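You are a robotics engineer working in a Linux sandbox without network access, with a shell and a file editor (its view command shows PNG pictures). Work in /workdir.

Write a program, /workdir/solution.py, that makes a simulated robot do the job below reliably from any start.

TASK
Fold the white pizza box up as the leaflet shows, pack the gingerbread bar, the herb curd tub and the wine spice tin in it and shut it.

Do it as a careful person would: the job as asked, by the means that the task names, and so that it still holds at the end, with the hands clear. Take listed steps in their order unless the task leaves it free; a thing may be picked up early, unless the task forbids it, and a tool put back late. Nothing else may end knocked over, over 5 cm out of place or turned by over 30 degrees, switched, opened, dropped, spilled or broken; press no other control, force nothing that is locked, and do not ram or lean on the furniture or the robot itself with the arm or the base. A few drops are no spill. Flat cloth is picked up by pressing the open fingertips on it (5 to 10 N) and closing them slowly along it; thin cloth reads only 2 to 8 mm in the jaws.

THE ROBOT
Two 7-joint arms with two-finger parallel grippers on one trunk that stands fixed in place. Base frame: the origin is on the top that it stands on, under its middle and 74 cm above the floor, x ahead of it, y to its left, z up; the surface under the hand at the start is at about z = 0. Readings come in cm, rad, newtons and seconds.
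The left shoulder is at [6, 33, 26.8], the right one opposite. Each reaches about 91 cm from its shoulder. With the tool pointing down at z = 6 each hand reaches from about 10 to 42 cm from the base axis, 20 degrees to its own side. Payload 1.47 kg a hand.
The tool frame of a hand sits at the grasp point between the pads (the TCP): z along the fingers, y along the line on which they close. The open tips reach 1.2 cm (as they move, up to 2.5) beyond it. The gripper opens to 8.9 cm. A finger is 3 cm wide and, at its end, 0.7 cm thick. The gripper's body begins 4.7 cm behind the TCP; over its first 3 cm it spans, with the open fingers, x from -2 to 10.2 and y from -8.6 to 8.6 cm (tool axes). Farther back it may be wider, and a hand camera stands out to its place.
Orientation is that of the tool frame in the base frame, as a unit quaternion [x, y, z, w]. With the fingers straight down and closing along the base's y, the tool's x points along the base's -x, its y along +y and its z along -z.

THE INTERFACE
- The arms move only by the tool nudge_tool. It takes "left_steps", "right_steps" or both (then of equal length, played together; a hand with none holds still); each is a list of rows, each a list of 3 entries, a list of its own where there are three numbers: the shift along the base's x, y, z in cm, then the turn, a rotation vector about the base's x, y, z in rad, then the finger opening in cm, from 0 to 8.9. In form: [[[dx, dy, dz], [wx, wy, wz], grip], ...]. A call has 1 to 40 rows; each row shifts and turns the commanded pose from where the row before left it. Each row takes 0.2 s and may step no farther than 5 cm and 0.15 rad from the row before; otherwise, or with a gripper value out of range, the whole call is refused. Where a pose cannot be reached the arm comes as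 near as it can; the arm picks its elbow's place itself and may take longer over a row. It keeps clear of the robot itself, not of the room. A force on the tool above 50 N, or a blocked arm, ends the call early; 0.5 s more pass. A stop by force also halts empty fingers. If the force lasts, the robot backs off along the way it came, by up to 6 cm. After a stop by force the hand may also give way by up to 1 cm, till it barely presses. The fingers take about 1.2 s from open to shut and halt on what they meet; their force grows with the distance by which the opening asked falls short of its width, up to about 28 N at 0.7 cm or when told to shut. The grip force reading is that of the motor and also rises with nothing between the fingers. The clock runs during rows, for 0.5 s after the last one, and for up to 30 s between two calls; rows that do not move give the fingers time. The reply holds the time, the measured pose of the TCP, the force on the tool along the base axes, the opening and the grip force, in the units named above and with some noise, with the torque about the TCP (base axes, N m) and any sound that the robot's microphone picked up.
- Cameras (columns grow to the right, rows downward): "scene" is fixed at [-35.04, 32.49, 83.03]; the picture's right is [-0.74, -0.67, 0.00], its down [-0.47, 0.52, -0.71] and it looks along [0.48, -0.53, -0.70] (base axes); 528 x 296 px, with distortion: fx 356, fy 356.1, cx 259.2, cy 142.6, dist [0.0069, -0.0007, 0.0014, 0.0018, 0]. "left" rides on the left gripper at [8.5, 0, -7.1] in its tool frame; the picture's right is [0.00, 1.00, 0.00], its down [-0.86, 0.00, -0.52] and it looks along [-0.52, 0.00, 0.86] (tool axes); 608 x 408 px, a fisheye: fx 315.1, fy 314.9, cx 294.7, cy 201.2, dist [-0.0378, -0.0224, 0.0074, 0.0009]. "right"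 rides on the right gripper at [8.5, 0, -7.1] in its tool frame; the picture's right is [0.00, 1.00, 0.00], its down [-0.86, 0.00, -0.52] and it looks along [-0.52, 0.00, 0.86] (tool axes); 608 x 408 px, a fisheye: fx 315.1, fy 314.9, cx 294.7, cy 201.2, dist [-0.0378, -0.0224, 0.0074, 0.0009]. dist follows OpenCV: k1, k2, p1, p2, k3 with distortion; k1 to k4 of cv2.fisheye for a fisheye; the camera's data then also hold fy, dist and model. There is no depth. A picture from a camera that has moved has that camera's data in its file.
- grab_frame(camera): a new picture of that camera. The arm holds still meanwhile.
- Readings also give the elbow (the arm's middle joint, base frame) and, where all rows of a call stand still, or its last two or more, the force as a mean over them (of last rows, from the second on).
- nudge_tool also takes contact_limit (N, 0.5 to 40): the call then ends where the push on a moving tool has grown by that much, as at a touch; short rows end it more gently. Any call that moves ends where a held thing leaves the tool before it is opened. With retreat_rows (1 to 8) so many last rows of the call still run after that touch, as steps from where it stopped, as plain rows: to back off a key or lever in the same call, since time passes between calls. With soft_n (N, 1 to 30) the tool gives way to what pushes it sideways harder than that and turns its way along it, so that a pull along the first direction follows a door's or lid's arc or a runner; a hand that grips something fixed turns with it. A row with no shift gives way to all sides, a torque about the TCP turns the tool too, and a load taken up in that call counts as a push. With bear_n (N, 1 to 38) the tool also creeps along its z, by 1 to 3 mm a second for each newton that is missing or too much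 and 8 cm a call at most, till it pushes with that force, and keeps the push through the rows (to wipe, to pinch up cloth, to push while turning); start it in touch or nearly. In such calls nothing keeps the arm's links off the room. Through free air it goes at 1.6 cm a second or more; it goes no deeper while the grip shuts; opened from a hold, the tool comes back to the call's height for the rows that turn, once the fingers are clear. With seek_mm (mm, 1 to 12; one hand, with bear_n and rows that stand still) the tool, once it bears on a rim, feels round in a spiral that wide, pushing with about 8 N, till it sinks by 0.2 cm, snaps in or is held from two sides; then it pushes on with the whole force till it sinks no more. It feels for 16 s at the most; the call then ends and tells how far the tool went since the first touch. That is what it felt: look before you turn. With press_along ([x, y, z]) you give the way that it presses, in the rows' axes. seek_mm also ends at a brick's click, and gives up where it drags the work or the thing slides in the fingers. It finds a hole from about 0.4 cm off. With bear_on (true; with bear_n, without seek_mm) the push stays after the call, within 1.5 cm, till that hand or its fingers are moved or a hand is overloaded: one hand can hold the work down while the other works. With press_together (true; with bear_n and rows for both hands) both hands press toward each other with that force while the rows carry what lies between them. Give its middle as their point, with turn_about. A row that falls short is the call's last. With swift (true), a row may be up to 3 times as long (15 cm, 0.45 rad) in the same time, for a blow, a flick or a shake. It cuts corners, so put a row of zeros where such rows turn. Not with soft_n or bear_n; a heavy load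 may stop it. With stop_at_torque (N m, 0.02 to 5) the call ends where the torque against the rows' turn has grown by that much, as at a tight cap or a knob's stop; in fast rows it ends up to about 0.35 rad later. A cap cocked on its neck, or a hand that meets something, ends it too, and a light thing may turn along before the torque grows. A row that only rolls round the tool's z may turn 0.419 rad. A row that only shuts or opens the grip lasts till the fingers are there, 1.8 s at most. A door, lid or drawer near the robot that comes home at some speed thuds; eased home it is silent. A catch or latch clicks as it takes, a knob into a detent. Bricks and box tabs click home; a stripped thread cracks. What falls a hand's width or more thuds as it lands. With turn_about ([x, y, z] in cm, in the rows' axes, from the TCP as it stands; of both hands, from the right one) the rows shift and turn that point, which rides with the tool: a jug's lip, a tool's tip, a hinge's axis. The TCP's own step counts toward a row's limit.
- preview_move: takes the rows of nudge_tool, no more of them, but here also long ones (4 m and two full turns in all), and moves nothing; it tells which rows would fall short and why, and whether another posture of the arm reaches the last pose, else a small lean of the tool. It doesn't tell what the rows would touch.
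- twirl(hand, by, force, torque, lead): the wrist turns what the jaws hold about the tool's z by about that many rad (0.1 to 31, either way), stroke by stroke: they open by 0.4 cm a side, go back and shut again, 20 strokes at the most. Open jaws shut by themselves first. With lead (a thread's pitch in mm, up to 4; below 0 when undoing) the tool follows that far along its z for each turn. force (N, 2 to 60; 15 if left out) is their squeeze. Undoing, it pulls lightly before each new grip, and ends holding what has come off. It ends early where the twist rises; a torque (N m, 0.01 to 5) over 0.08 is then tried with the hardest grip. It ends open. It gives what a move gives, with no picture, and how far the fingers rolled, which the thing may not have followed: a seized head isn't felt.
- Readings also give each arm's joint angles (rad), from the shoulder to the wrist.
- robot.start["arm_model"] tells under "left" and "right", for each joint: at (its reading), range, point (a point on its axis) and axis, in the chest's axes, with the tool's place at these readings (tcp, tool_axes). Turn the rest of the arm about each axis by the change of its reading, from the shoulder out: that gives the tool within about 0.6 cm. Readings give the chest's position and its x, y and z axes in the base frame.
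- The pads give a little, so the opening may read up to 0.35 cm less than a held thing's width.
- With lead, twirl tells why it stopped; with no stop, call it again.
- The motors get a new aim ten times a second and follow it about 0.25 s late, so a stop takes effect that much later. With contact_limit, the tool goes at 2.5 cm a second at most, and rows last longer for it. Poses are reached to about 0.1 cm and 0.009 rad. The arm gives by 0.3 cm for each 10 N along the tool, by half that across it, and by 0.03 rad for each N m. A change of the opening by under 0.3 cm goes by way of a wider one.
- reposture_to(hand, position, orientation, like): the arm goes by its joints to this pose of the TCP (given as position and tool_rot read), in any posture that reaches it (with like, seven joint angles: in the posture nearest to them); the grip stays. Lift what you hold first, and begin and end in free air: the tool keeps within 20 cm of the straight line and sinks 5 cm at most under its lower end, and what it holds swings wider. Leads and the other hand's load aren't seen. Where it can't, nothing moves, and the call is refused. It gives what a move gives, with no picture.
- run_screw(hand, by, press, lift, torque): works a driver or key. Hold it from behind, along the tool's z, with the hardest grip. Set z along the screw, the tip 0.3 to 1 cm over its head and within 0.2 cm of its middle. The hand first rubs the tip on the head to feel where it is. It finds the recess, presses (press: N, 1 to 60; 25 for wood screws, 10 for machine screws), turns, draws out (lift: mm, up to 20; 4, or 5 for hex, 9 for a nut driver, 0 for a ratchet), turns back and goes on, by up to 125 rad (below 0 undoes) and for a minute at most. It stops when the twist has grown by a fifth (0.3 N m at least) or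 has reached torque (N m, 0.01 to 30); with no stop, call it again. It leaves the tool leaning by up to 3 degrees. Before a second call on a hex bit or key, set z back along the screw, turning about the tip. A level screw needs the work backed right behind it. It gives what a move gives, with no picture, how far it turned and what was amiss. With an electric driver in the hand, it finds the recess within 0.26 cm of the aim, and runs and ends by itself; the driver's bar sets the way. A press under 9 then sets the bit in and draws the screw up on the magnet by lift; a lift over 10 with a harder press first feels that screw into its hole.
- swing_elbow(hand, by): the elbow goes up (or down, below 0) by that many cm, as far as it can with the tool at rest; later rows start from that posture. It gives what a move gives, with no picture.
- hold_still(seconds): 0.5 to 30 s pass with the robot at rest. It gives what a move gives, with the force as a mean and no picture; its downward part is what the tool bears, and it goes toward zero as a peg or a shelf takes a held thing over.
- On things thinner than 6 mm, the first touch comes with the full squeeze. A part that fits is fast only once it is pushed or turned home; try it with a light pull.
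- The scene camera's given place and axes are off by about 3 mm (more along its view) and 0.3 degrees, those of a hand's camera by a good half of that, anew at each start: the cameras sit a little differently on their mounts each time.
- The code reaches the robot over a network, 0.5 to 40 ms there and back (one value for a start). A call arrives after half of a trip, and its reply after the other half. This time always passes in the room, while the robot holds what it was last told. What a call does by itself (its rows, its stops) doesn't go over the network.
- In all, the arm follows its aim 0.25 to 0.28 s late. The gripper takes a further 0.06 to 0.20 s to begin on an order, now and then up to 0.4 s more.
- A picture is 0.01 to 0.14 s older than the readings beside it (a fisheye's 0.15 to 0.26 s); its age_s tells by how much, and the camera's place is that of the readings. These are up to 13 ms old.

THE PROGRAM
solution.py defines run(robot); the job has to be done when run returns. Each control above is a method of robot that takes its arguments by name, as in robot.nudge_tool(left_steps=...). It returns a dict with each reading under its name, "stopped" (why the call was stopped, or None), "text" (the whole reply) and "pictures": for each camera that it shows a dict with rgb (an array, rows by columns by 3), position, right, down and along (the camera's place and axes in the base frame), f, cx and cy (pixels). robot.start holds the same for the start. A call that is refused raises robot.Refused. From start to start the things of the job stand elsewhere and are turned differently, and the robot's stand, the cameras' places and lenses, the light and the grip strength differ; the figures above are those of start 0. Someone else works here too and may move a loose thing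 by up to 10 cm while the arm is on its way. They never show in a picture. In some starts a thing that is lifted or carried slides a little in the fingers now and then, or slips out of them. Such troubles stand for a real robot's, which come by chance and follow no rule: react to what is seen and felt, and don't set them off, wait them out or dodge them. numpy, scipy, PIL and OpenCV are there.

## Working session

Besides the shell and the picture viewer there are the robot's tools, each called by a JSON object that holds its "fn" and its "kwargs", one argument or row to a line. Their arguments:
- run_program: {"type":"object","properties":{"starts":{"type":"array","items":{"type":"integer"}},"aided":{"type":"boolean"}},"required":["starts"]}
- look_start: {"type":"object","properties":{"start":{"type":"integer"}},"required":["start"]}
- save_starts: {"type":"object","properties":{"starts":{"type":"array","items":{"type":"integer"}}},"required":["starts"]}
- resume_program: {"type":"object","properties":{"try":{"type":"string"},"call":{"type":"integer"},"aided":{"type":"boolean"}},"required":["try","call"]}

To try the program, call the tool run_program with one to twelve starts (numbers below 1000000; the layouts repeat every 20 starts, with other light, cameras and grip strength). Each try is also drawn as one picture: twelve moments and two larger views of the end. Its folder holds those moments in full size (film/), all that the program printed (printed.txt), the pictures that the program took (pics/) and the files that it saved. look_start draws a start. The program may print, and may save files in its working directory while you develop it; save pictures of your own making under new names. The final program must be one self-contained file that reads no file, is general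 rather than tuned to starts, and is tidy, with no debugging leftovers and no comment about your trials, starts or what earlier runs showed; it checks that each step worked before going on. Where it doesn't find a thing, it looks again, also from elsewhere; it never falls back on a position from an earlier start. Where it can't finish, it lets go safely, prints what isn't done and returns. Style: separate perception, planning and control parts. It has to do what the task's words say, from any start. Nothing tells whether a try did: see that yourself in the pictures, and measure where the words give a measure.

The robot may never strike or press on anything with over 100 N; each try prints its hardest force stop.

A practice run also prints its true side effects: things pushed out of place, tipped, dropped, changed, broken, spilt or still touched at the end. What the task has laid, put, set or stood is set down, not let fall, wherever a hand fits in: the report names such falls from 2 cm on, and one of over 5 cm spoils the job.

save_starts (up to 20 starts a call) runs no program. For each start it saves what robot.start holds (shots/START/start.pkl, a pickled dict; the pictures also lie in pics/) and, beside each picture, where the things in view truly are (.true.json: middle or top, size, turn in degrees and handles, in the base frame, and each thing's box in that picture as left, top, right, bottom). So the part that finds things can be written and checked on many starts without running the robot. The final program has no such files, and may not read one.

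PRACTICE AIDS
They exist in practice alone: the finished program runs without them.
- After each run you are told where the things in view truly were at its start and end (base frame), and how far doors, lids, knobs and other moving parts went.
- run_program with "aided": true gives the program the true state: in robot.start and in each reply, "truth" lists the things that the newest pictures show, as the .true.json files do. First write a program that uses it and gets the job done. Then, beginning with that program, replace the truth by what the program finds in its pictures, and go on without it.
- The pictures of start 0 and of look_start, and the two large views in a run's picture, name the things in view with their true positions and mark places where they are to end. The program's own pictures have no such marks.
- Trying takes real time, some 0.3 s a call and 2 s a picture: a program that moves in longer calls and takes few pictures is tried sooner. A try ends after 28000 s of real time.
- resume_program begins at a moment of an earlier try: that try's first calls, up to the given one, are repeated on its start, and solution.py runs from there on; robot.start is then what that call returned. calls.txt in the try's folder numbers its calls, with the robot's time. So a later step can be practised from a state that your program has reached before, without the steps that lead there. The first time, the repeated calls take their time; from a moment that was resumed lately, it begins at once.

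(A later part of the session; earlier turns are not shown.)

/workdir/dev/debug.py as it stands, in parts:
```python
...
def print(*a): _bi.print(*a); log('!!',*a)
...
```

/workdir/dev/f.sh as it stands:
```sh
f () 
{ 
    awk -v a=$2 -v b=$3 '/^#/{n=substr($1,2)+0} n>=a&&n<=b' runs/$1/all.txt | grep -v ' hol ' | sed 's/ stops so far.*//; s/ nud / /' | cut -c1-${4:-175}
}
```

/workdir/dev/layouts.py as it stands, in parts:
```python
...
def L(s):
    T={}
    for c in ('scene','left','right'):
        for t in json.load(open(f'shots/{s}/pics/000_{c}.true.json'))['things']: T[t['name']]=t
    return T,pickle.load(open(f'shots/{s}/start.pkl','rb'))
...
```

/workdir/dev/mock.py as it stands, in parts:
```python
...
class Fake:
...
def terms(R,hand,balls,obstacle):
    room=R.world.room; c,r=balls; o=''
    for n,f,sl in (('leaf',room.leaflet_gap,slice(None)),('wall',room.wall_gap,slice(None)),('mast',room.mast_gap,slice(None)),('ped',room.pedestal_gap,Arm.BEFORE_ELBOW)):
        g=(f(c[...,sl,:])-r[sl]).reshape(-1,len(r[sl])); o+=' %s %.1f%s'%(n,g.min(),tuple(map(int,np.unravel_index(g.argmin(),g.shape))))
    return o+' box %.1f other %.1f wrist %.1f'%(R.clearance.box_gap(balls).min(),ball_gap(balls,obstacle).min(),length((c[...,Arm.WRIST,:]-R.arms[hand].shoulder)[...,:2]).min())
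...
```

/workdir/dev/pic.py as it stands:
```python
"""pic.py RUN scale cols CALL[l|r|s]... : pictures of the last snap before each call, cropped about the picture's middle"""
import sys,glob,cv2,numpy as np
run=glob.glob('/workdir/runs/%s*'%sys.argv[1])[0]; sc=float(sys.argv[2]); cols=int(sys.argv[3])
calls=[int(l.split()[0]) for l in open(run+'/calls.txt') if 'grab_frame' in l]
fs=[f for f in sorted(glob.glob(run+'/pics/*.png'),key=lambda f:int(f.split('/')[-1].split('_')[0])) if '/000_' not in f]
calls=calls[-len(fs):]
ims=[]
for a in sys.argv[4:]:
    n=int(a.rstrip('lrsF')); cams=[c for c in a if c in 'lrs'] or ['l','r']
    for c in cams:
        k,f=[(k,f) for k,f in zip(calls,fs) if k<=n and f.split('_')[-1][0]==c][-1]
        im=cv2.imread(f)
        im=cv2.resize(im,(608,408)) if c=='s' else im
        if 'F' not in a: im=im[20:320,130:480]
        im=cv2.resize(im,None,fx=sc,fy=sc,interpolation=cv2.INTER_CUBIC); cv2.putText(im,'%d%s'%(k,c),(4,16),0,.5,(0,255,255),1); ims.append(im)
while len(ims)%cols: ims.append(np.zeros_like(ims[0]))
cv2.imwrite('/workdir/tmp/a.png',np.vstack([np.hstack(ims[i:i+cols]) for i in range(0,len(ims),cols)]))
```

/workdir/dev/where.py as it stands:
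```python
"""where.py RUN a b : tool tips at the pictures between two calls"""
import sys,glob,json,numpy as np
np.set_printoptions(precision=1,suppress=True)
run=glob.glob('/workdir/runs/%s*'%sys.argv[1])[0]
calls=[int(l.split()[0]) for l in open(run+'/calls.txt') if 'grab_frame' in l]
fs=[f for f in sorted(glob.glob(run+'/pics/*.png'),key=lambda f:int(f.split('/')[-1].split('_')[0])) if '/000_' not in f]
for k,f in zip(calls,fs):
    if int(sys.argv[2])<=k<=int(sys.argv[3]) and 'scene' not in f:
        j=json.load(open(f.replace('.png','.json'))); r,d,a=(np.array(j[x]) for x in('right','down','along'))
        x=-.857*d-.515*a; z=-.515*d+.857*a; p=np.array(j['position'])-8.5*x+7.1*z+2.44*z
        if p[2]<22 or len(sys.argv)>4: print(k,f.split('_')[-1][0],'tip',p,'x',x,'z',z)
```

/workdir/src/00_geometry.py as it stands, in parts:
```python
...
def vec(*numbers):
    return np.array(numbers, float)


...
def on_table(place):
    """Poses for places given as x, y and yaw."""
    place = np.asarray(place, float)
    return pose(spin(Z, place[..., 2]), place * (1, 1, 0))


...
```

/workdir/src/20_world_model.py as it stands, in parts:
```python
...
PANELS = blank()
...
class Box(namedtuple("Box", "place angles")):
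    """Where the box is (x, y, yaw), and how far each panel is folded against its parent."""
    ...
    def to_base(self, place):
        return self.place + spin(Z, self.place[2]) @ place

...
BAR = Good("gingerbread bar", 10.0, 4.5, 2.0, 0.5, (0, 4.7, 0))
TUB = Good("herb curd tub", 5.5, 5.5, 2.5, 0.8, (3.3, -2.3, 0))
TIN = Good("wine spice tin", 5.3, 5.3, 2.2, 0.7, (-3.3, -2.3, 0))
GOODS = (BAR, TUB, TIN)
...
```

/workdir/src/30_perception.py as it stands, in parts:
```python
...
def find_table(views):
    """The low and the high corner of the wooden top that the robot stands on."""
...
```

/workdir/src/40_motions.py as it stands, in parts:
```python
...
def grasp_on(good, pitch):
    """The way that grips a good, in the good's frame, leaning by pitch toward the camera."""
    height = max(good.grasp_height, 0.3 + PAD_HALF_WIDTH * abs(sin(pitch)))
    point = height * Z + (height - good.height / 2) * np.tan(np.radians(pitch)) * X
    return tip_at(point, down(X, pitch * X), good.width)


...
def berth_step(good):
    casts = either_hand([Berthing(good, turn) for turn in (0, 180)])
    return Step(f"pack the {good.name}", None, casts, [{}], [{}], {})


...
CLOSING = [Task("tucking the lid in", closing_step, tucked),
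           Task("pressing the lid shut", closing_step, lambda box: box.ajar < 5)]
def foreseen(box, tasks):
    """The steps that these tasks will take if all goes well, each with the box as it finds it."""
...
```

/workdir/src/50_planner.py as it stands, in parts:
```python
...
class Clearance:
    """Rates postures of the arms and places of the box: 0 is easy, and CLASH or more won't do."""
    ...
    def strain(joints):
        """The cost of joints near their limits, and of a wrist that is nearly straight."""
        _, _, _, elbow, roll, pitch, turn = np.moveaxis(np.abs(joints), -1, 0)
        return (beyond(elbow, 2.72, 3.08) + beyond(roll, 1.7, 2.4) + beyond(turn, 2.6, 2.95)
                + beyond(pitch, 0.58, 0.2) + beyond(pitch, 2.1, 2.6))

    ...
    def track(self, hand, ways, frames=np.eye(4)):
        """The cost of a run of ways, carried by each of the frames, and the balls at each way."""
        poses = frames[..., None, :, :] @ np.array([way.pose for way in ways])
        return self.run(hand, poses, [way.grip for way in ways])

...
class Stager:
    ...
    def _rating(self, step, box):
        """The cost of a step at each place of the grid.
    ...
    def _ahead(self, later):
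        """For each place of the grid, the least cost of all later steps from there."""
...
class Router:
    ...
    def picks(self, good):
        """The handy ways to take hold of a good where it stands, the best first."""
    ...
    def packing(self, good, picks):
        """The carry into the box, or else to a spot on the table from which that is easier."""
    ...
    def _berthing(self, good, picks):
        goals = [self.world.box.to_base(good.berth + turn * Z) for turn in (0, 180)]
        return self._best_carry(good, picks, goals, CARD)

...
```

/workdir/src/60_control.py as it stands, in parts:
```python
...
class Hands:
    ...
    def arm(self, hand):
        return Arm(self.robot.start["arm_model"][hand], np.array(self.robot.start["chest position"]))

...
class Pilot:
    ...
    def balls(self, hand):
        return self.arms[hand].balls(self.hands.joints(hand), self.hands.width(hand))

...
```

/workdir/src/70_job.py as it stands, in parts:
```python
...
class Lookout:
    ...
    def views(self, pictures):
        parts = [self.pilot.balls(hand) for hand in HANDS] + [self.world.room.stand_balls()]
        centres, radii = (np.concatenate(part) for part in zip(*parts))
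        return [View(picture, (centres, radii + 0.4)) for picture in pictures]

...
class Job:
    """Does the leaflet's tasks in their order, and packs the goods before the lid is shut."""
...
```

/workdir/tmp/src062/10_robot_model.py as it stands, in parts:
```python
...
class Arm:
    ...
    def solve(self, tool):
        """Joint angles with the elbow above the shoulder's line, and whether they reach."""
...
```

```bash
cd /workdir; sed -n 719,745p runs/073_start113/calls.txt | awk '{print $1,$2,$4}' | tr '\n' ';'; python3 dev/pic.py 073_start113 0.8 2 726rF 723sF 745rF 745sF; cat tmp/t5.py | head -40; cat dev/mk.sh; cat src/10_robot_model.py
```

```text
719 1376.2 reposture_to;720 1378.1 nudge_tool;721 1379.1 hold_still;722 1379.1 grab_frame;723 1379.2 grab_frame;724 1379.2 grab_frame;725 1380.7 hold_still;726 1380.7 grab_frame;727 1381.5 nudge_tool;728 1385.0 nudge_tool;729 1386.9 nudge_tool;730 1391.7 nudge_tool;731 1393.2 nudge_tool;732 1395.1 nudge_tool;733 1396.1 nudge_tool;734 1402.7 reposture_to;735 1404.5 reposture_to;736 1406.8 reposture_to;737 1408.5 nudge_tool;738 1410.4 reposture_to;739 1411.4 hold_still;740 1411.4 grab_frame;741 1411.4 grab_frame;742 1411.4 grab_frame;743 1442.6 reposture_to;744 1443.6 reposture_to;745 1444.6 hold_still;import sys; sys.argv=['x','()','8']
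exec(open('dev/mock.py').read())
def setup(s):
    T,d=L(s); robot=Fake(d); job=Job(robot); w=job.world; lo=job.lookout
    pl=lambda n:vec(*T[n]['centre'][:2],T[n]['yaw']%360)
    w.room.table=find_table(lo.views(d['pictures'].values()))
    w.room.leaflet=pl('leaflet'); w.box=Box(pl('white pizza box'),dict.fromkeys(PANELS,0)); w.loose={g:pl(g.name) for g in GOODS}
    return job,w
job,w=setup(16); w.loose={}
later=foreseen(w.box,job.tasks)
G=job.stager.GRID
for step,box in later:
    if 'lid' in step.name and 'wings' not in step.name and 'press' not in step.name:
        r=job.stager._rating(step,box); i=np.argsort(r)[:6]; print(step.name,[(tuple(map(int,G[k])),round(r[k],1)) for k in i])
        if step.action=='lift_lid':
            for k in i[:4]:
                c,casts=job.stager._rate(step,box,G[k:k+1]); explain(job.stager.clearance,step,casts[0],G[k],box)
job,w=setup(10); w.box=Box(vec(22,12,255),later[-3][1].angles); w.loose={BAR:w.loose[BAR]}
for pk in job.router.picks(BAR):
    c=job.router.carry(BAR,pk,vec(12,-18,180),0); P=np.array([p.pose for p in c.path]); q,ok=job.router.arms[pk.hand].solve(P)
    load=apply(P@np.linalg.inv(grasp_on(BAR,pk.pitch).pose),good_rim(BAR))
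    print(pk,c.cost,np.abs(np.diff(q,axis=0)).max(0),w.room.pedestal_gap(load).min(),P[::4,:2,3].tolist())
#!/bin/bash
# mk.sh "layouts a" "layouts b" thr
cd /workdir; export OMP_NUM_THREADS=1 OPENBLAS_NUM_THREADS=1
python3 dev/mock.py "$1" $3 > tmp/m0.txt 2>&1 &  python3 dev/mock.py "$2" $3 > tmp/m1.txt 2>&1; wait
cat tmp/m0.txt tmp/m1.txt | awk '!s[$0]++' | sed 's/  */ /g; s/\[ /[/g; s/np.float64//g; s/np.int64//g' | cut -c1-${4:-400}


# ======================================================================================
# Models: the robot
# ======================================================================================

class Way(namedtuple("Way", "pose grip")):
    """A pose of the tool with a finger opening."""

    def carried(self, frame):
        return Way(frame @ self.pose, self.grip)

    def shifted(self, offset):
        return self.carried(shift(offset))

    def backed(self, distance):
        return self.shifted(-distance * self.pose[:3, 2])

    def at_height(self, height):
        return self.shifted((height - self.pose[2, 3]) * Z)

    def opened(self, grip):
        return Way(self.pose, grip)


PAD_HALF_WIDTH = 1.5
FINGER_THICKNESS = 0.7
CAMERA_MOUNT = (8.5, 0, -7.1)


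def finger_length(grip):
    """How far the fingertips reach beyond the TCP at this opening."""
    return float(np.interp(grip, (0, 2, 4, 6, 7.5, 8.9), (2.44, 2.52, 2.43, 2.1, 1.72, 1.23)))


def tip_at(point, rotation, grip=0.0, across=0.0, along=0.0):
    """The way that puts a point of the fingertips, given in tool x and y, on a point."""
    return Way(pose(rotation, point - rotation @ (across, along, finger_length(grip))), grip)


def viewing(eye, target, top):
    """The way that puts the hand camera at eye, with a target a little above its picture's middle."""
    along = unit(target - eye)
    top = unit(top - along * (top @ along))
    rotation = pointing(cos(18) * along + sin(18) * top, top)
    return Way(pose(rotation, eye - rotation @ CAMERA_MOUNT), 0.0)


def in_picture(tool, points):
    """For each point, whether it is in the hand camera's picture and clear of the fingers."""
    x, y, z = np.moveaxis(apply(np.linalg.inv(tool), points) - CAMERA_MOUNT, -1, 0)
    return (np.abs(np.degrees(np.arctan2(x, z)) + 17) < 20) & (np.abs(y) < 1.1 * np.hypot(x, z))


def hand_balls(grip):
    """Centres (tool frame) and radii of balls that fill the hand, for one opening or a list."""
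    if np.ndim(grip):
        return np.array([hand_balls(each)[0] for each in grip]), hand_balls(0)[1]
    gap, tip = grip / 2, finger_length(grip)
    paired = [(-0.9, gap + 0.35, tip - 0.55, 0.6), (0.9, gap + 0.35, tip - 0.55, 0.6),
              (0, gap + 0.3, -0.4, 1.5), (0, 2.0 + 0.8 * gap, -2.6, 1.3),
              (0, 4.1 + 0.74 * gap, -4.3, 1.3), (0.5, 2.2, -7.8, 3.2), (0.5, 2.0, -12.5, 3.5)]
    single = [(0, 0, -18, 4.2), (0, 0, -23.5, 4.4), (0, -4.3, -17, 1.4), (-4.2, 0, -10, 2.3),
              (8.9, 0, -8.3, 2.4), (5.5, 0, -10.5, 1.8)]
    balls = np.array([(x, s * y, z, r) for x, y, z, r in paired for s in SIGNS] + single)
    return balls[:, :3], balls[:, 3]


class Arm:
    """The kinematics of one arm, for arrays of poses or of joint angles."""

    UPPER = vec(5.25, 0, 29.3)
    FOREARM = vec(-7.75, 0, 34.25)
    WRIST_OFFSET = 7.6
    TOOL_LENGTH = 24.68
    TOOL_AT_ZERO = np.diag([-1.0, -1.0, 1.0])
    RADII = vec(4.8, 4.0, 4.0, 5.0, 5.0, 5.5, 6.0, 6.0, 6.5, 6.5, 7.0)
    BEHIND_FINGERS, BEFORE_ELBOW, WRIST = slice(6, None), slice(26), 23

    def __init__(self, model, chest):
        self.shoulder = chest + model["point"][0]
        self.sense = np.sign(model["axis"][0][2])

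    def solve(self, tool):
        """Joint angles with the elbow above the shoulder's line, and whether they reach."""
        z = tool[..., :3, 2]
        flange = tool[..., :3, 3] - self.TOOL_LENGTH * z - self.shoulder
        upper, fore = length(self.UPPER), length(self.FOREARM)
        upper_skew = np.arctan2(self.UPPER[0], self.UPPER[2])
        fore_skew = np.arctan2(-self.FOREARM[0], self.FOREARM[2])
        wrist = flange - self.WRIST_OFFSET * unit(flange * (1, 1, 0))
        for _ in range(6):
            reach = np.hypot(wrist[..., 0], wrist[..., 1])
            cosine = (length(wrist) ** 2 - upper ** 2 - fore ** 2) / (2 * upper * fore)
            bend = np.arccos(np.clip(cosine, -1, 1))
            q2 = (np.arctan2(reach, wrist[..., 2]) - upper_skew
                  - np.arctan2(fore * np.sin(bend), upper + fore * np.cos(bend)))
            q4 = bend + upper_skew + fore_skew
            azimuth = np.arctan2(wrist[..., 1], wrist[..., 0])
            axis = np.stack([np.sin(q2 + q4) * np.cos(azimuth), np.sin(q2 + q4) * np.sin(azimuth),
                             np.cos(q2 + q4)], -1)
            last = wrist
            wrist = flange - self.WRIST_OFFSET * unit(axis - z * (axis * z).sum(-1)[..., None])
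        forearm = spin(Z, np.degrees(azimuth)) @ spin(Y, np.degrees(q2 + q4))
        m = np.swapaxes(forearm, -1, -2) @ tool[..., :3, :3] @ self.TOOL_AT_ZERO
        q5 = np.arctan2(m[..., 1, 2], m[..., 0, 2])
        q6 = np.arccos(np.clip(m[..., 2, 2], -1, 1))
        q7 = np.arctan2(m[..., 2, 1], -m[..., 2, 0])
        s = self.sense
        joints = np.stack([s * azimuth, q2, 0 * q2, q4, s * q5, q6, s * q7], -1)
        return joints, (np.abs(cosine) < 0.97) & (length(wrist - last) < 0.5)

    def links(self, joints):
        """The centres of the balls that fill the arm, and the tool's pose."""
        q = np.degrees(joints)
        roll = self.sense * Z
        upper = spin(roll, q[..., 0]) @ spin(Y, q[..., 1]) @ spin(roll, q[..., 2])
        fore = upper @ spin(Y, q[..., 3])
        hand = fore @ spin(roll, q[..., 4]) @ spin(Y, q[..., 5])
        elbow = self.shoulder + upper @ self.UPPER
        wrist = elbow + fore @ self.FOREARM
        flange = wrist - self.WRIST_OFFSET * hand[..., 0]
        bulge = 6 * self.sense * Y
        centres = [flange, wrist - hand @ bulge - fore @ (8 * Z), wrist - hand @ bulge, wrist,
                   wrist - fore @ (14 * Z), wrist - fore @ (24 * Z),
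                   elbow + fore @ (vec(-7, 0, 4) - 0.7 * bulge), elbow - upper @ bulge, elbow,
                   self.shoulder + upper @ (17 * Z), self.shoulder + upper @ (bulge + 2 * Z)]
        tool = pose(hand @ spin(roll, q[..., 6]) @ self.TOOL_AT_ZERO,
                    flange + self.TOOL_LENGTH * hand[..., 2])
        return np.stack(centres, -2), tool

    def balls(self, joints, grip):
        """Centres and radii of the balls of the hand and the arm, from the fingers to the shoulder."""
        centres, tool = self.links(joints)
        hand, radii = hand_balls(grip)
        return np.concatenate([apply(tool, hand), centres], -2), np.r_[radii, self.RADII]
```

View /workdir/tmp/a.png

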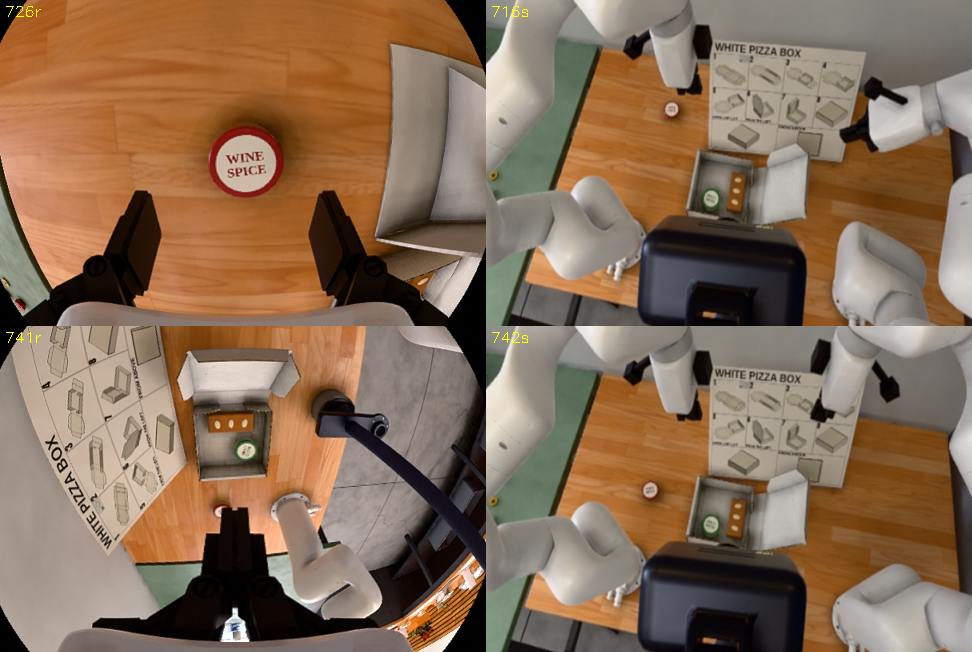

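```bash
cd /workdir; cat dev/mock.py | cut -c1-260; python3 dev/where.py 073_start113 540 830 1 | awk '$2=="r"' | cut -c1-60 | head -0; grep -rl "preview" runs/*/calls.txt | head -3
```

```text
"""Kinematic dry run of the whole job: mock.py "(layouts)" [explain threshold]"""
import sys,glob,time; sys.path.insert(0,'dev')
exec(compile(''.join(open(f).read() for f in sorted(glob.glob('src/*.py'))),'solution.py','exec'))
from layouts import L
np.set_printoptions(precision=1,suppress=True,linewidth=200)
src=open('dev/plan1.py').read(); exec(src[src.index('def desc'):src.index('def main')])
THR=float(sys.argv[2]) if len(sys.argv)>2 else 99
class Fake:
    class Refused(Exception): pass
    def __init__(s,d):
        s.start=d; s.r={k:v for k,v in d.items() if k!='pictures'}; s.r.update(stopped=None,text=''); s.n=0
        s.arms={h:Arm(d['arm_model'][h],vec(0,0,26.8)) for h in HANDS}
    def put(s,h,P,q=None):
        s.r[h+'_position']=P[:3,3]; s.r[h+'_tool_rot']=Rotation.from_matrix(P[:3,:3]).as_quat(); s.r[h+'_joint angles']=s.arms[h].solve(P)[0] if q is None else q
    def nudge_tool(s,**k):
        s.n+=1
        for h in HANDS:
            if h+'_steps' in k:
                P=pose(Rotation.from_quat(s.r[h+'_tool_rot']).as_matrix(),s.r[h+'_position'])
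                for d,w,g in k[h+'_steps']:
                    assert length(np.array(d))<5 and length(np.array(w))<.15 and 0<=g<=8.9
                    P=pose(Rotation.from_rotvec(w).as_matrix()@P[:3,:3],P[:3,3]+d)
                s.put(h,P); s.r[h+'_width']=g
        return dict(s.r)
    def reposture_to(s,hand,position,orientation,like):
        s.n+=1; s.put(hand,pose(Rotation.from_quat(orientation).as_matrix(),position),np.array(like)); return dict(s.r)
def terms(R,hand,balls,obstacle):
    room=R.world.room; c,r=balls; o=''
    for n,f,sl in (('leaf',room.leaflet_gap,slice(None)),('wall',room.wall_gap,slice(None)),('mast',room.mast_gap,slice(None)),('ped',room.pedestal_gap,Arm.BEFORE_ELBOW)):
        g=(f(c[...,sl,:])-r[sl]).reshape(-1,len(r[sl])); o+=' %s %.1f%s'%(n,g.min(),tuple(map(int,np.unravel_index(g.argmin(),g.shape))))
    return o+' box %.1f other %.1f wrist %.1f'%(R.clearance.box_gap(balls).min(),ball_gap(balls,obstacle).min(),length((c[...,Arm.WRIST,:]-R.arms[hand].shoulder)[...,:2]).min())
def dry(s):
    T,d=L(s); robot=Fake(d); job=Job(robot); w=job.world; out=[]; t0=time.time(); lo=job.lookout
    pl=lambda n:vec(*T[n]['centre'][:2],T[n]['yaw']%360)
    follow=job.pilot._follow
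    def _follow(hand,routes):
        r=routes[0]
        if r.cost>8: out.append('~%s%.0f'%(hand[0],r.cost))
        job.vias=getattr(job,'vias',0)+len(r.postures)-1
        if r.cost>THR:
            arm=job.router.arms[hand]; path=np.linspace([arm.solve(r.lift.pose)[0],*r.postures[:-1]],r.postures,17).transpose(1,0,2).reshape(-1,7)
            print('  route',hand,'%.0f'%r.cost,job.hands.pose(hand)[:3,3],r.lift.pose[:3,3],r.drop.pose[:3,3],path[0],path[-1],terms(job.router,hand,arm.balls(path,0),job.pilot.balls(other(hand))),'| other at',job.hands.pose(other(hand))[:3,3])
        follow(hand,routes)
    job.pilot._follow=_follow
    job.sights=[]
    def sight():
        P=w.box.corners; job.sights.append([(in_picture(job.hands.pose(h),P)&~hidden(apply(job.hands.pose(h),np.array([CAMERA_MOUNT])),P,job.pilot.balls(other(h)))).mean() for h in HANDS])
    def inspect(outcomes=({},),doubts=()):
        w.box=w.box.folded(outcomes[0]); job.pilot.overlook(w.box.corners); sight()
    lo.inspect=inspect; lo.confirm_box=lambda:None; lo.confirm_good=lo.confirm_release=lambda *a:None
    plan=job.stager.plan
    def _plan(step,later,may,*a):
        p=plan(step,later,may,*a); c=p.cost-(p.slide.cost if p.slide else 0)
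        if p.in_the_way: return p
        if p.slide:
            out.append('>%d,%d,%d(%.0f)'%(*p.slide.places[-1],p.slide.cost))
            if p.slide.cost>THR: explain_slide(job.stager.clearance,p.slide,w.box)
        else:
            out.append('%s%s%.0f'%((step.action or 'pk')[-4:].strip('_'),p.cast[0][0][0].upper(),c))
            if c>THR: explain(job.stager.clearance,step,p.cast,w.box.place,w.box)
        return p
    job.stager.plan=_plan
    def act(*cast):
        job.work.move({h:[m.keys[0] if isinstance(m,Press) else m.keys[-1]] for h,m in cast}); return True
    for n in 'peel fold_side fold_ear roll_front raise_lid lift_lid bend_lid fold_wing lower_lid tuck_flap press_lid'.split(): setattr(job.work,n,act)
    def lower(*cast):
        act(*cast); w.box=Box(w.box.to_base(vec(0,-2.4,0)),w.box.angles); return True
    job.work.lower_lid=lower
    def slide(sl):
        w.box=Box(sl.places[-1],w.box.angles); job.work.move({h:[m.keys[0].opened(0)] for h,m in sl.cast})
    job.work.slide=slide; job.work.take=lambda *a:None
    def bring(good,c,*a):
        job.hands.move({c.pick.hand:c.path+[c.release.shifted(7*Z)]}); P=c.release.pose@np.linalg.inv(grasp_on(good,c.pick.pitch).pose)
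        w.loose[good]=vec(*P[:2,3],np.degrees(np.arctan2(P[1,0],P[0,0]))*(good is BAR)); out.append('%s%s:%d,%d(%.0f)'%(good.name[:1],c.pick.hand[0].upper(),*P[:2,3],c.cost))
    job.work.bring=bring
    def _take(good,c):
        if c.cost>THR:
            h=c.pick.hand; arm=job.router.arms[h]; q,ok=arm.solve(np.array([p.pose for p in c.path])); b=arm.balls(q,good.width)
            load=apply(np.array([p.pose for p in c.path])@np.linalg.inv(grasp_on(good,c.pick.pitch).pose),good_rim(good))
            print('  carry',s,good.name,'%.0f'%c.cost,c.pick,c.grasp.pose[:2,3],'box',w.box.place,'to',c.release.pose[:3,3],'strain',Clearance.strain(q).max().round(1),'ok',ok.all(),'j7',q[::6,6],terms(job.router,h,b,(np.zeros((1,3))-99,vec(1))),'load %.1f'%jo
    job.work.take=_take
    try:
        w.room.table=find_table(lo.views(d['pictures'].values())); job.pilot.raise_hands(); job.pilot.overlook(Pilot.AHEAD)
        w.room.leaflet=pl('leaflet'); w.box=Box(pl('white pizza box'),dict.fromkeys(PANELS,0)); w.loose={g:pl(g.name) for g in GOODS}
        inspect(); job.run()
    except Trouble as t: out.append('FAIL %s'%t)
    print(s,'%.0fs'%(time.time()-t0),'v%d'%job.vias,'sight %.2f %.2f'%(np.mean(job.sights),np.max(job.sights,1).min()),' '.join(out),flush=True)
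for s in eval(sys.argv[1]): dry(s)
import resource; print("maxrss MB",resource.getrusage(resource.RUSAGE_SELF).ru_maxrss/1024)
runs/016_start6/calls.txt
```

```bash
cd /workdir; grep -n -i "preview" -r runs/016_start6/printed.txt runs/016_start6/*.txt | cut -c1-500 | head -8; cat > tmp/t12.py <<'EOF'
import sys; sys.argv=['x','()','8']
exec(open('dev/mock.py').read())
def setup(s):
    T,d=L(s); robot=Fake(d); job=Job(robot); w=job.world; lo=job.lookout
    pl=lambda n:vec(*T[n]['centre'][:2],T[n]['yaw']%360)
    w.room.table=find_table(lo.views(d['pictures'].values()))
    w.room.leaflet=pl('leaflet'); w.box=Box(pl('white pizza box'),dict.fromkeys(PANELS,0)); w.loose={g:pl(g.name) for g in GOODS}
    return job,w
def packstate(lay,place,loose):
    job,w=setup(lay); later=foreseen(w.box,job.tasks); w.box=Box(vec(*place),[b for s,b in later if s.action=='lower_lid'][0].angles); w.loose={g:vec(*p) for g,p in loose.items()}; job.tasks=list(CLOSING); return job,w
def show(job,good,c):
    w=job.world; h=c.pick.hand; arm=job.router.arms[h]; P=np.array([p.pose for p in c.path]); q,ok=arm.solve(P); b=arm.balls(q,good.width)
    print('  ',good.name[:4],'%.0f'%c.cost,c.pick[1:],'%.1f'%c.pick.cost,c.goal,'strain',Clearance.strain(q).max().round(1),'ok',ok.all(),terms(job.router,h,b,(np.zeros((1,3))-99,vec(1))),P[::6,:2,3].round().tolist())
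if __name__=='__main__':
    job,w=packstate(13,(22,7.8,180),{BAR:(33,-40.4,12),TUB:(27.8,46,0),TIN:(44,28.8,0)}); print(w.room.leaflet,w.room.table); R=job.router
    for g in GOODS:
        t=time.time(); pk=R.picks(g); print(g.name,[(round(p.cost,1),p.hand[0],int(p.turn),p.pitch) for p in pk][:8]); show(job,g,R._berthing(g,pk)); show(job,g,R.packing(g,pk)); print(time.time()-t)
    step=berth_step(BAR); later=foreseen(w.box,job.tasks); S=job.stager; r=S._rating(step,w.box); a=S._ahead(later); i=np.argsort(r+a)[:14]
    print([(tuple(map(int,S.GRID[k])),round(r[k],1),round(a[k],1)) for k in i])
    for p in R.picks(BAR):
        for turn in (0,180): print(p.hand,p.pitch,turn,job.stager.clearance.track(p.hand,[grasp_on(BAR,p.pitch)],on_table(w.box.to_base(BAR.berth+turn*Z)))[0].round(1),end='; ')
EOF
OMP_NUM_THREADS=1 python3 tmp/t12.py 2>&1 | sed 's/np.float64//g; s/np.int64//g; s/  */ /g' | cut -c1-700
```

```text
runs/016_start6/calls.txt:5:5 12.5 s preview_move
runs/016_start6/calls.txt:7:7 13.8 s preview_move
runs/016_start6/calls.txt:9:9 15.5 s preview_move
runs/016_start6/calls.txt:14:14 20.6 s preview_move
runs/016_start6/calls.txt:16:16 21.9 s preview_move
runs/016_start6/calls.txt:18:18 23.4 s preview_move
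runs/016_start6/calls.txt:23:23 28.5 s preview_move
runs/016_start6/calls.txt:25:25 29.8 s preview_move
maxrss MB 80.328125
[ 46.5 -6.1 275. ] (array([ -7., -61.]), array([62., 58.]))
gingerbread bar [((1.0), 'r', 0, 12), ((1.4), 'r', 0, 24), ((2.4), 'r', 0, 0), ((2.4), 'r', 180, -12), ((2.5), 'r', 180, 0), ((3.9), 'r', 180, -24)]
 ging 81 ('right', (0), 0) 2.4 [ 22. 3.1 180. ] strain 1.5 ok True leaf 2.3(6, 18) wall 12.8(0, 22) mast 6.9(24, 18) ped 6.8(4, 21) box -2.3 other 167.8 wrist 18.6 [[33.0, -40.0], [32.0, -29.0], [33.0, -17.0], [31.0, -6.0], [22.0, 3.0]]
 ging 57 ('right', (0), 0) 2.4 [ 24. 36. 270.] strain 2.0 ok True leaf 0.5(7, 18) wall 12.8(0, 22) mast 5.5(24, 28) ped 4.8(24, 9) box -0.9 other 167.4 wrist 19.0 [[33.0, -40.0], [33.0, -21.0], [34.0, -2.0], [33.0, 18.0], [24.0, 36.0]]
110.14328026771545
herb curd tub [((1.1), 'l', 30, 12), ((1.3), 'l', 0, 24), ((1.3), 'l', 345, 24), ((1.4), 'l', 345, 12), ((1.4), 'l', 165, -12), ((1.4), 'l', 255, -12), ((1.5), 'l', 285, -24), ((1.5), 'l', 150, -24)]
 herb 3 ('left', (0), 24) 1.3 [ 18.7 10.1 360. ] strain 0.0 ok True leaf 2.7(18, 18) wall 15.8(9, 20) mast 11.2(24, 1) ped 11.8(24, 21) box 2.8 other 189.9 wrist 25.7 [[29.0, 46.0], [31.0, 36.0], [31.0, 26.0], [27.0, 18.0], [19.0, 10.0]]
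 herb 3 ('left', (0), 24) 1.3 [ 18.7 10.1 360. ] strain 0.0 ok True leaf 2.7(18, 18) wall 15.8(9, 20) mast 11.2(24, 1) ped 11.8(24, 21) box 2.8 other 189.9 wrist 25.7 [[29.0, 46.0], [31.0, 36.0], [31.0, 26.0], [27.0, 18.0], [19.0, 10.0]]
1.4476656913757324
wine spice tin [((1.1), 'l', 0, 0), ((1.1), 'l', 120, 0), ((1.1), 'l', 240, 0), ((1.2), 'l', 0, 12), ((1.2), 'l', 105, -12), ((1.2), 'l', 120, -12), ((1.2), 'l', 240, -12), ((1.2), 'l', 315, 12)]
 wine 3 ('right', (0), -12) 1.9 [ 25.3 10.1 360. ] strain 0.0 ok True leaf 5.6(0, 22) wall 9.0(0, 18) mast 8.1(17, 25) ped 8.5(13, 20) box 2.8 other 167.8 wrist 37.8 [[44.0, 29.0], [35.0, 28.0], [29.0, 24.0], [26.0, 18.0], [25.0, 10.0]]
 wine 3 ('right', (0), -12) 1.9 [ 25.3 10.1 360. ] strain 0.0 ok True leaf 5.6(0, 22) wall 9.0(0, 18) mast 8.1(17, 25) ped 8.5(13, 20) box 2.8 other 167.8 wrist 37.8 [[44.0, 29.0], [35.0, 28.0], [29.0, 24.0], [26.0, 18.0], [25.0, 10.0]]
1.4857089519500732
[((24, 8, 180), (0.2), (6.7)), ((22, 4, 180), (0.4), (7.9)), ((24, 12, 180), (0.1), (8.3)), ((22, 8, 180), (0.3), (10.4)), ((24, 16, 180), (0.0), (10.9)), ((22, 12, 180), (0.1), (10.9)), ((22, 16, 180), (0.0), (11.0)), ((20, 16, 180), (0.0), (11.0)), ((20, 12, 180), (0.1), (10.9)), ((24, 20, 180), (0.0), (11.0)), ((22, 20, 180), (0.0), (11.1)), ((18, 16, 180), (0.1), (11.0)), ((26, -4, 180), (0.0), (11.1)), ((24, -4, 180), (0.0), (11.0))]
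right 12 0 0.7; right 12 180 0.0; right 24 0 8.2; right 24 180 0.0; right 0 0 0.3; right 0 180 0.3; right -12 0 0.0; right -12 180 0.7; right 0 0 0.3; right 0 180 0.3; right -24 0 0.0; right -24 180 0.1; 
```

```bash
cd /workdir; ls runs/016_start6; grep -n -B2 -A6 "preview_move" runs/016_start6/solution.py | cut -c1-200 | head -30; grep -i -h "short\|reach" runs/016_start6/*.txt | cut -c1-400 | head -5; grep -h -B3 -A3 "could not reach" runs/072_start33/all.txt | cut -c1-330
```

```text
all.txt
calls.txt
film.png
log.txt
printed.txt
solution.py
189-import re
190-def probe(b,h,d,g,n=40):
191:    r=b.r.preview_move(**{h+'_steps':[[list(np.array(d,float)/n),[0,0,0],g]]*n})
192-    return r
193-def first(r):
194-    m=re.search(r'rows? (\d+)',r['text']); return int(m.group(1)) if m else None
195-def run(robot):
196-    b=Bot(robot); b.boxframe(); b.B=Rot.identity(); b.o=V(0,0,0)
197-    b.move(right=[(V(26,-12,28),)],left=[(V(26,22,28),)],quiet=True)
{'stopped': None, 'text': 'left hand would fall short: row 36, 37, 38, 39, 40 (row 36: the arm would meet the other arm; short by 0.5 cm and 0.0 rad; no clear posture reaches the last pose from here; it does with the tool turned by [-0.192, -0.192, 0.0] rad about the base axes)', 'left hand would fall short': 'row 36, 37, 38, 39, 40 (row 36: the arm would meet the other arm; short by 0.5 cm and 0.
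[0, -1, 0] [0, 1, 0] 0 gap 7.5 left hand would fall short: row 36, 37, 38, 39, 40 (row 36: the arm would meet the other arm; short 
[0, -1, 0] [0, 1, 0] 3.5 gap 7.5 left hand would fall short: row 36, 37, 38, 39, 40 (row 36: the arm would meet the other arm; short 
[0, -1, 0] [0, 1, 0] 8.9 gap 7.5 left hand would fall short: row 36, 37, 38, 39, 40 (row 36: the arm would meet the other arm; short 
[1, 0, 0] [0, 1, 0] 0 gap 8.0 left hand would fall short: row 35, 36, 37, 38, 39, 40 (row 35: the arm would meet the other arm; sh
#558 996 nud R(-51.90 1.34 0.95) w5.50 F(0 -0 1) d(0.1 0.1 0) LS=90 head pan, tilt: [0.017, 1.115] stopped in row 32 (right hand): the force on the tool changed by as much as was asked; the commanded pose now lies on t
#559 997 nud R(-51.86 1.38 1.10) w6.32 F(-0 -0 -0) d(0.1 0.1 0) LS=90 head pan, tilt: [0.017, 1.115]
#560 999 nud R(-51.70 1.21 7.94) w6.32 F(0 0 -1) d(0.1 0.1 0) LS=90 head pan, tilt: [0.017, 1.115]
>>> !! Could not pack the herb curd tub, as an arm could not reach its pose.
#561 1001 nud R(-50.04 3.59 14.30) w6.32 F(0 -1 1) d(0.1 0.1 0) LS=90 LW=64 head pan, tilt: [0.017, 1.115]
#562 1006 rep L(-37.67 22.36 42.10) w0.00 F(-0 -0 0) q[-0.2 -0.1  0.   1.7  0.6  2.1  1.6] d(0.1 0.1 0)  head pan, tilt: [0.017, 1.115]
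#563 1008 nud R(-38.05 3.47 22.48) w6.32 F(0 1 -0) d(0.1 0.1 0) WT=84 Ld=9 F=57 LS=90 LW=64 head pan, tilt: [0.017, 1.115]
```

```bash
cd /workdir; . dev/f.sh; f 072_start33 546 557 520 | cut -c1-400; grep -n "LOGIC\|head" src/*.py | head
```

```text
#546 976 R(-51.46 1.44 8.48) w7.98 F(1 -0 -0) d(0.1 0.1 0) LS=90 head pan, tilt: [0.017, 1.115]
#553 980 R(-51.67 1.40 8.55) w7.98 F(-0 -1 -1) d(0.1 0.1 0) LS=90 head pan, tilt: [0.017, 1.115]
>>>   carry herb curd tub right 330 24 c3.8 [18.2 39.5] to [ 13.5 -15.1 449.5] true [17.6 39.7 80. ]
#554 983 R(-51.62 1.47 1.51) w7.98 F(-0 -0 1) d(0.1 0.1 0) LS=90 head pan, tilt: [0.017, 1.115]
#555 985 R(-51.74 1.25 0.94) w5.50 F(-0 1 0) d(0.1 0.1 0) LS=90 head pan, tilt: [0.017, 1.115]
#556 987 R(-48.69 0.85 4.29) w5.50 F(-0 0 -1) d(0.1 0.1 0) LS=90 LW=64 head pan, tilt: [0.017, 1.115]
#557 989 R(-51.76 1.26 8.30) w5.50 F(1 -0 -1) d(0.1 0.1 0) LS=90 head pan, tilt: [0.017, 1.115]
src/00_geometry.py:69:def heading(angle):
src/20_world_model.py:196:    return np.array([heading(angle) for angle in range(0, 360, 45)]) * good.width / 2
src/30_perception.py:51:        circle = np.array([heading(angle) for angle in range(0, 360, 20)])
src/40_motions.py:244:    A stance is the angles of the back wall and the lid, and how far the hands pull ahead of
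src/50_planner.py:164:            ahead = self._ahead(later)
src/50_planner.py:166:            totals = self._rating(step, box) + ahead + efforts + self._setback(step, self.GRID)
src/50_planner.py:167:            here = self._setback(step, places)[0] + toll() + ahead[efforts.argmin()]
src/50_planner.py:172:                others = ahead[short] + self._setback(step, places[1:])
src/50_planner.py:203:    def _ahead(self, later):
src/50_planner.py:205:        ahead = np.zeros(len(self.GRID))
```

```bash
cd /workdir; python3 dev/where.py 073_start113 440 576 | cut -c1-90; sed -n 490,560p runs/073_start113/calls.txt | awk '{print $1,int($2),substr($4,1,1)}' | tr '\n' ';'
```

```text
450 l tip [24.9  7.8  8.6] x [-1.   0.   0.2] z [-0.2  0.  -1. ]
451 r tip [ 33.5 -12.3  15.3] x [-0.6 -0.7  0.4] z [-0.6  0.1 -0.8]
473 l tip [28.5  4.7  8.2] x [0. 1. 0.] z [-0.  0. -1.]
492 l tip [21.4 -0.8  8.5] x [-1.   0.2  0.2] z [-0.2  0.  -1. ]
493 r tip [  4.8 -17.2  15.3] x [-0.3  0.9 -0.4] z [ 0.6 -0.1 -0.8]
518 l tip [ 31.1 -10.7   8.3] x [ 0.3  1.  -0. ] z [-0. -0. -1.]
537 l tip [28.3  7.   8.5] x [-1.  -0.   0.2] z [-0.2  0.  -1. ]
538 r tip [ 14.3 -11.6  16.5] x [-0.2  1.  -0.2] z [ 0.2 -0.1 -1. ]
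575 r tip [16.1  3.8  8.2] x [-0.  1. -0.] z [-0. -0. -1.]
490 875 n;491 876 h;492 876 g;493 876 g;494 876 g;495 880 n;496 883 n;497 884 n;498 885 n;499 886 n;500 889 n;501 891 n;502 895 n;503 897 n;504 899 n;505 901 n;506 902 n;507 904 r;508 905 n;509 909 r;510 910 n;511 911 h;512 911 g;513 911 g;514 911 g;515 921 r;516 922 n;517 923 h;518 923 g;519 923 g;520 923 g;521 927 n;522 928 n;523 931 n;524 933 n;525 934 n;526 936 r;527 937 n;528 938 r;529 939 h;530 939 g;531 939 g;532 939 g;533 947 r;534 950 r;535 951 n;536 952 h;537 952 g;538 952 g;539 952 g;540 956 n;541 958 n;542 959 n;543 961 n;544 962 n;545 965 n;546 967 n;547 970 n;548 973 n;549 974 n;550 975 n;551 977 n;552 979 r;553 982 r;554 983 n;555 984 h;556 984 g;557 984 g;558 984 g;559 1015 r;560 1016 r;
```

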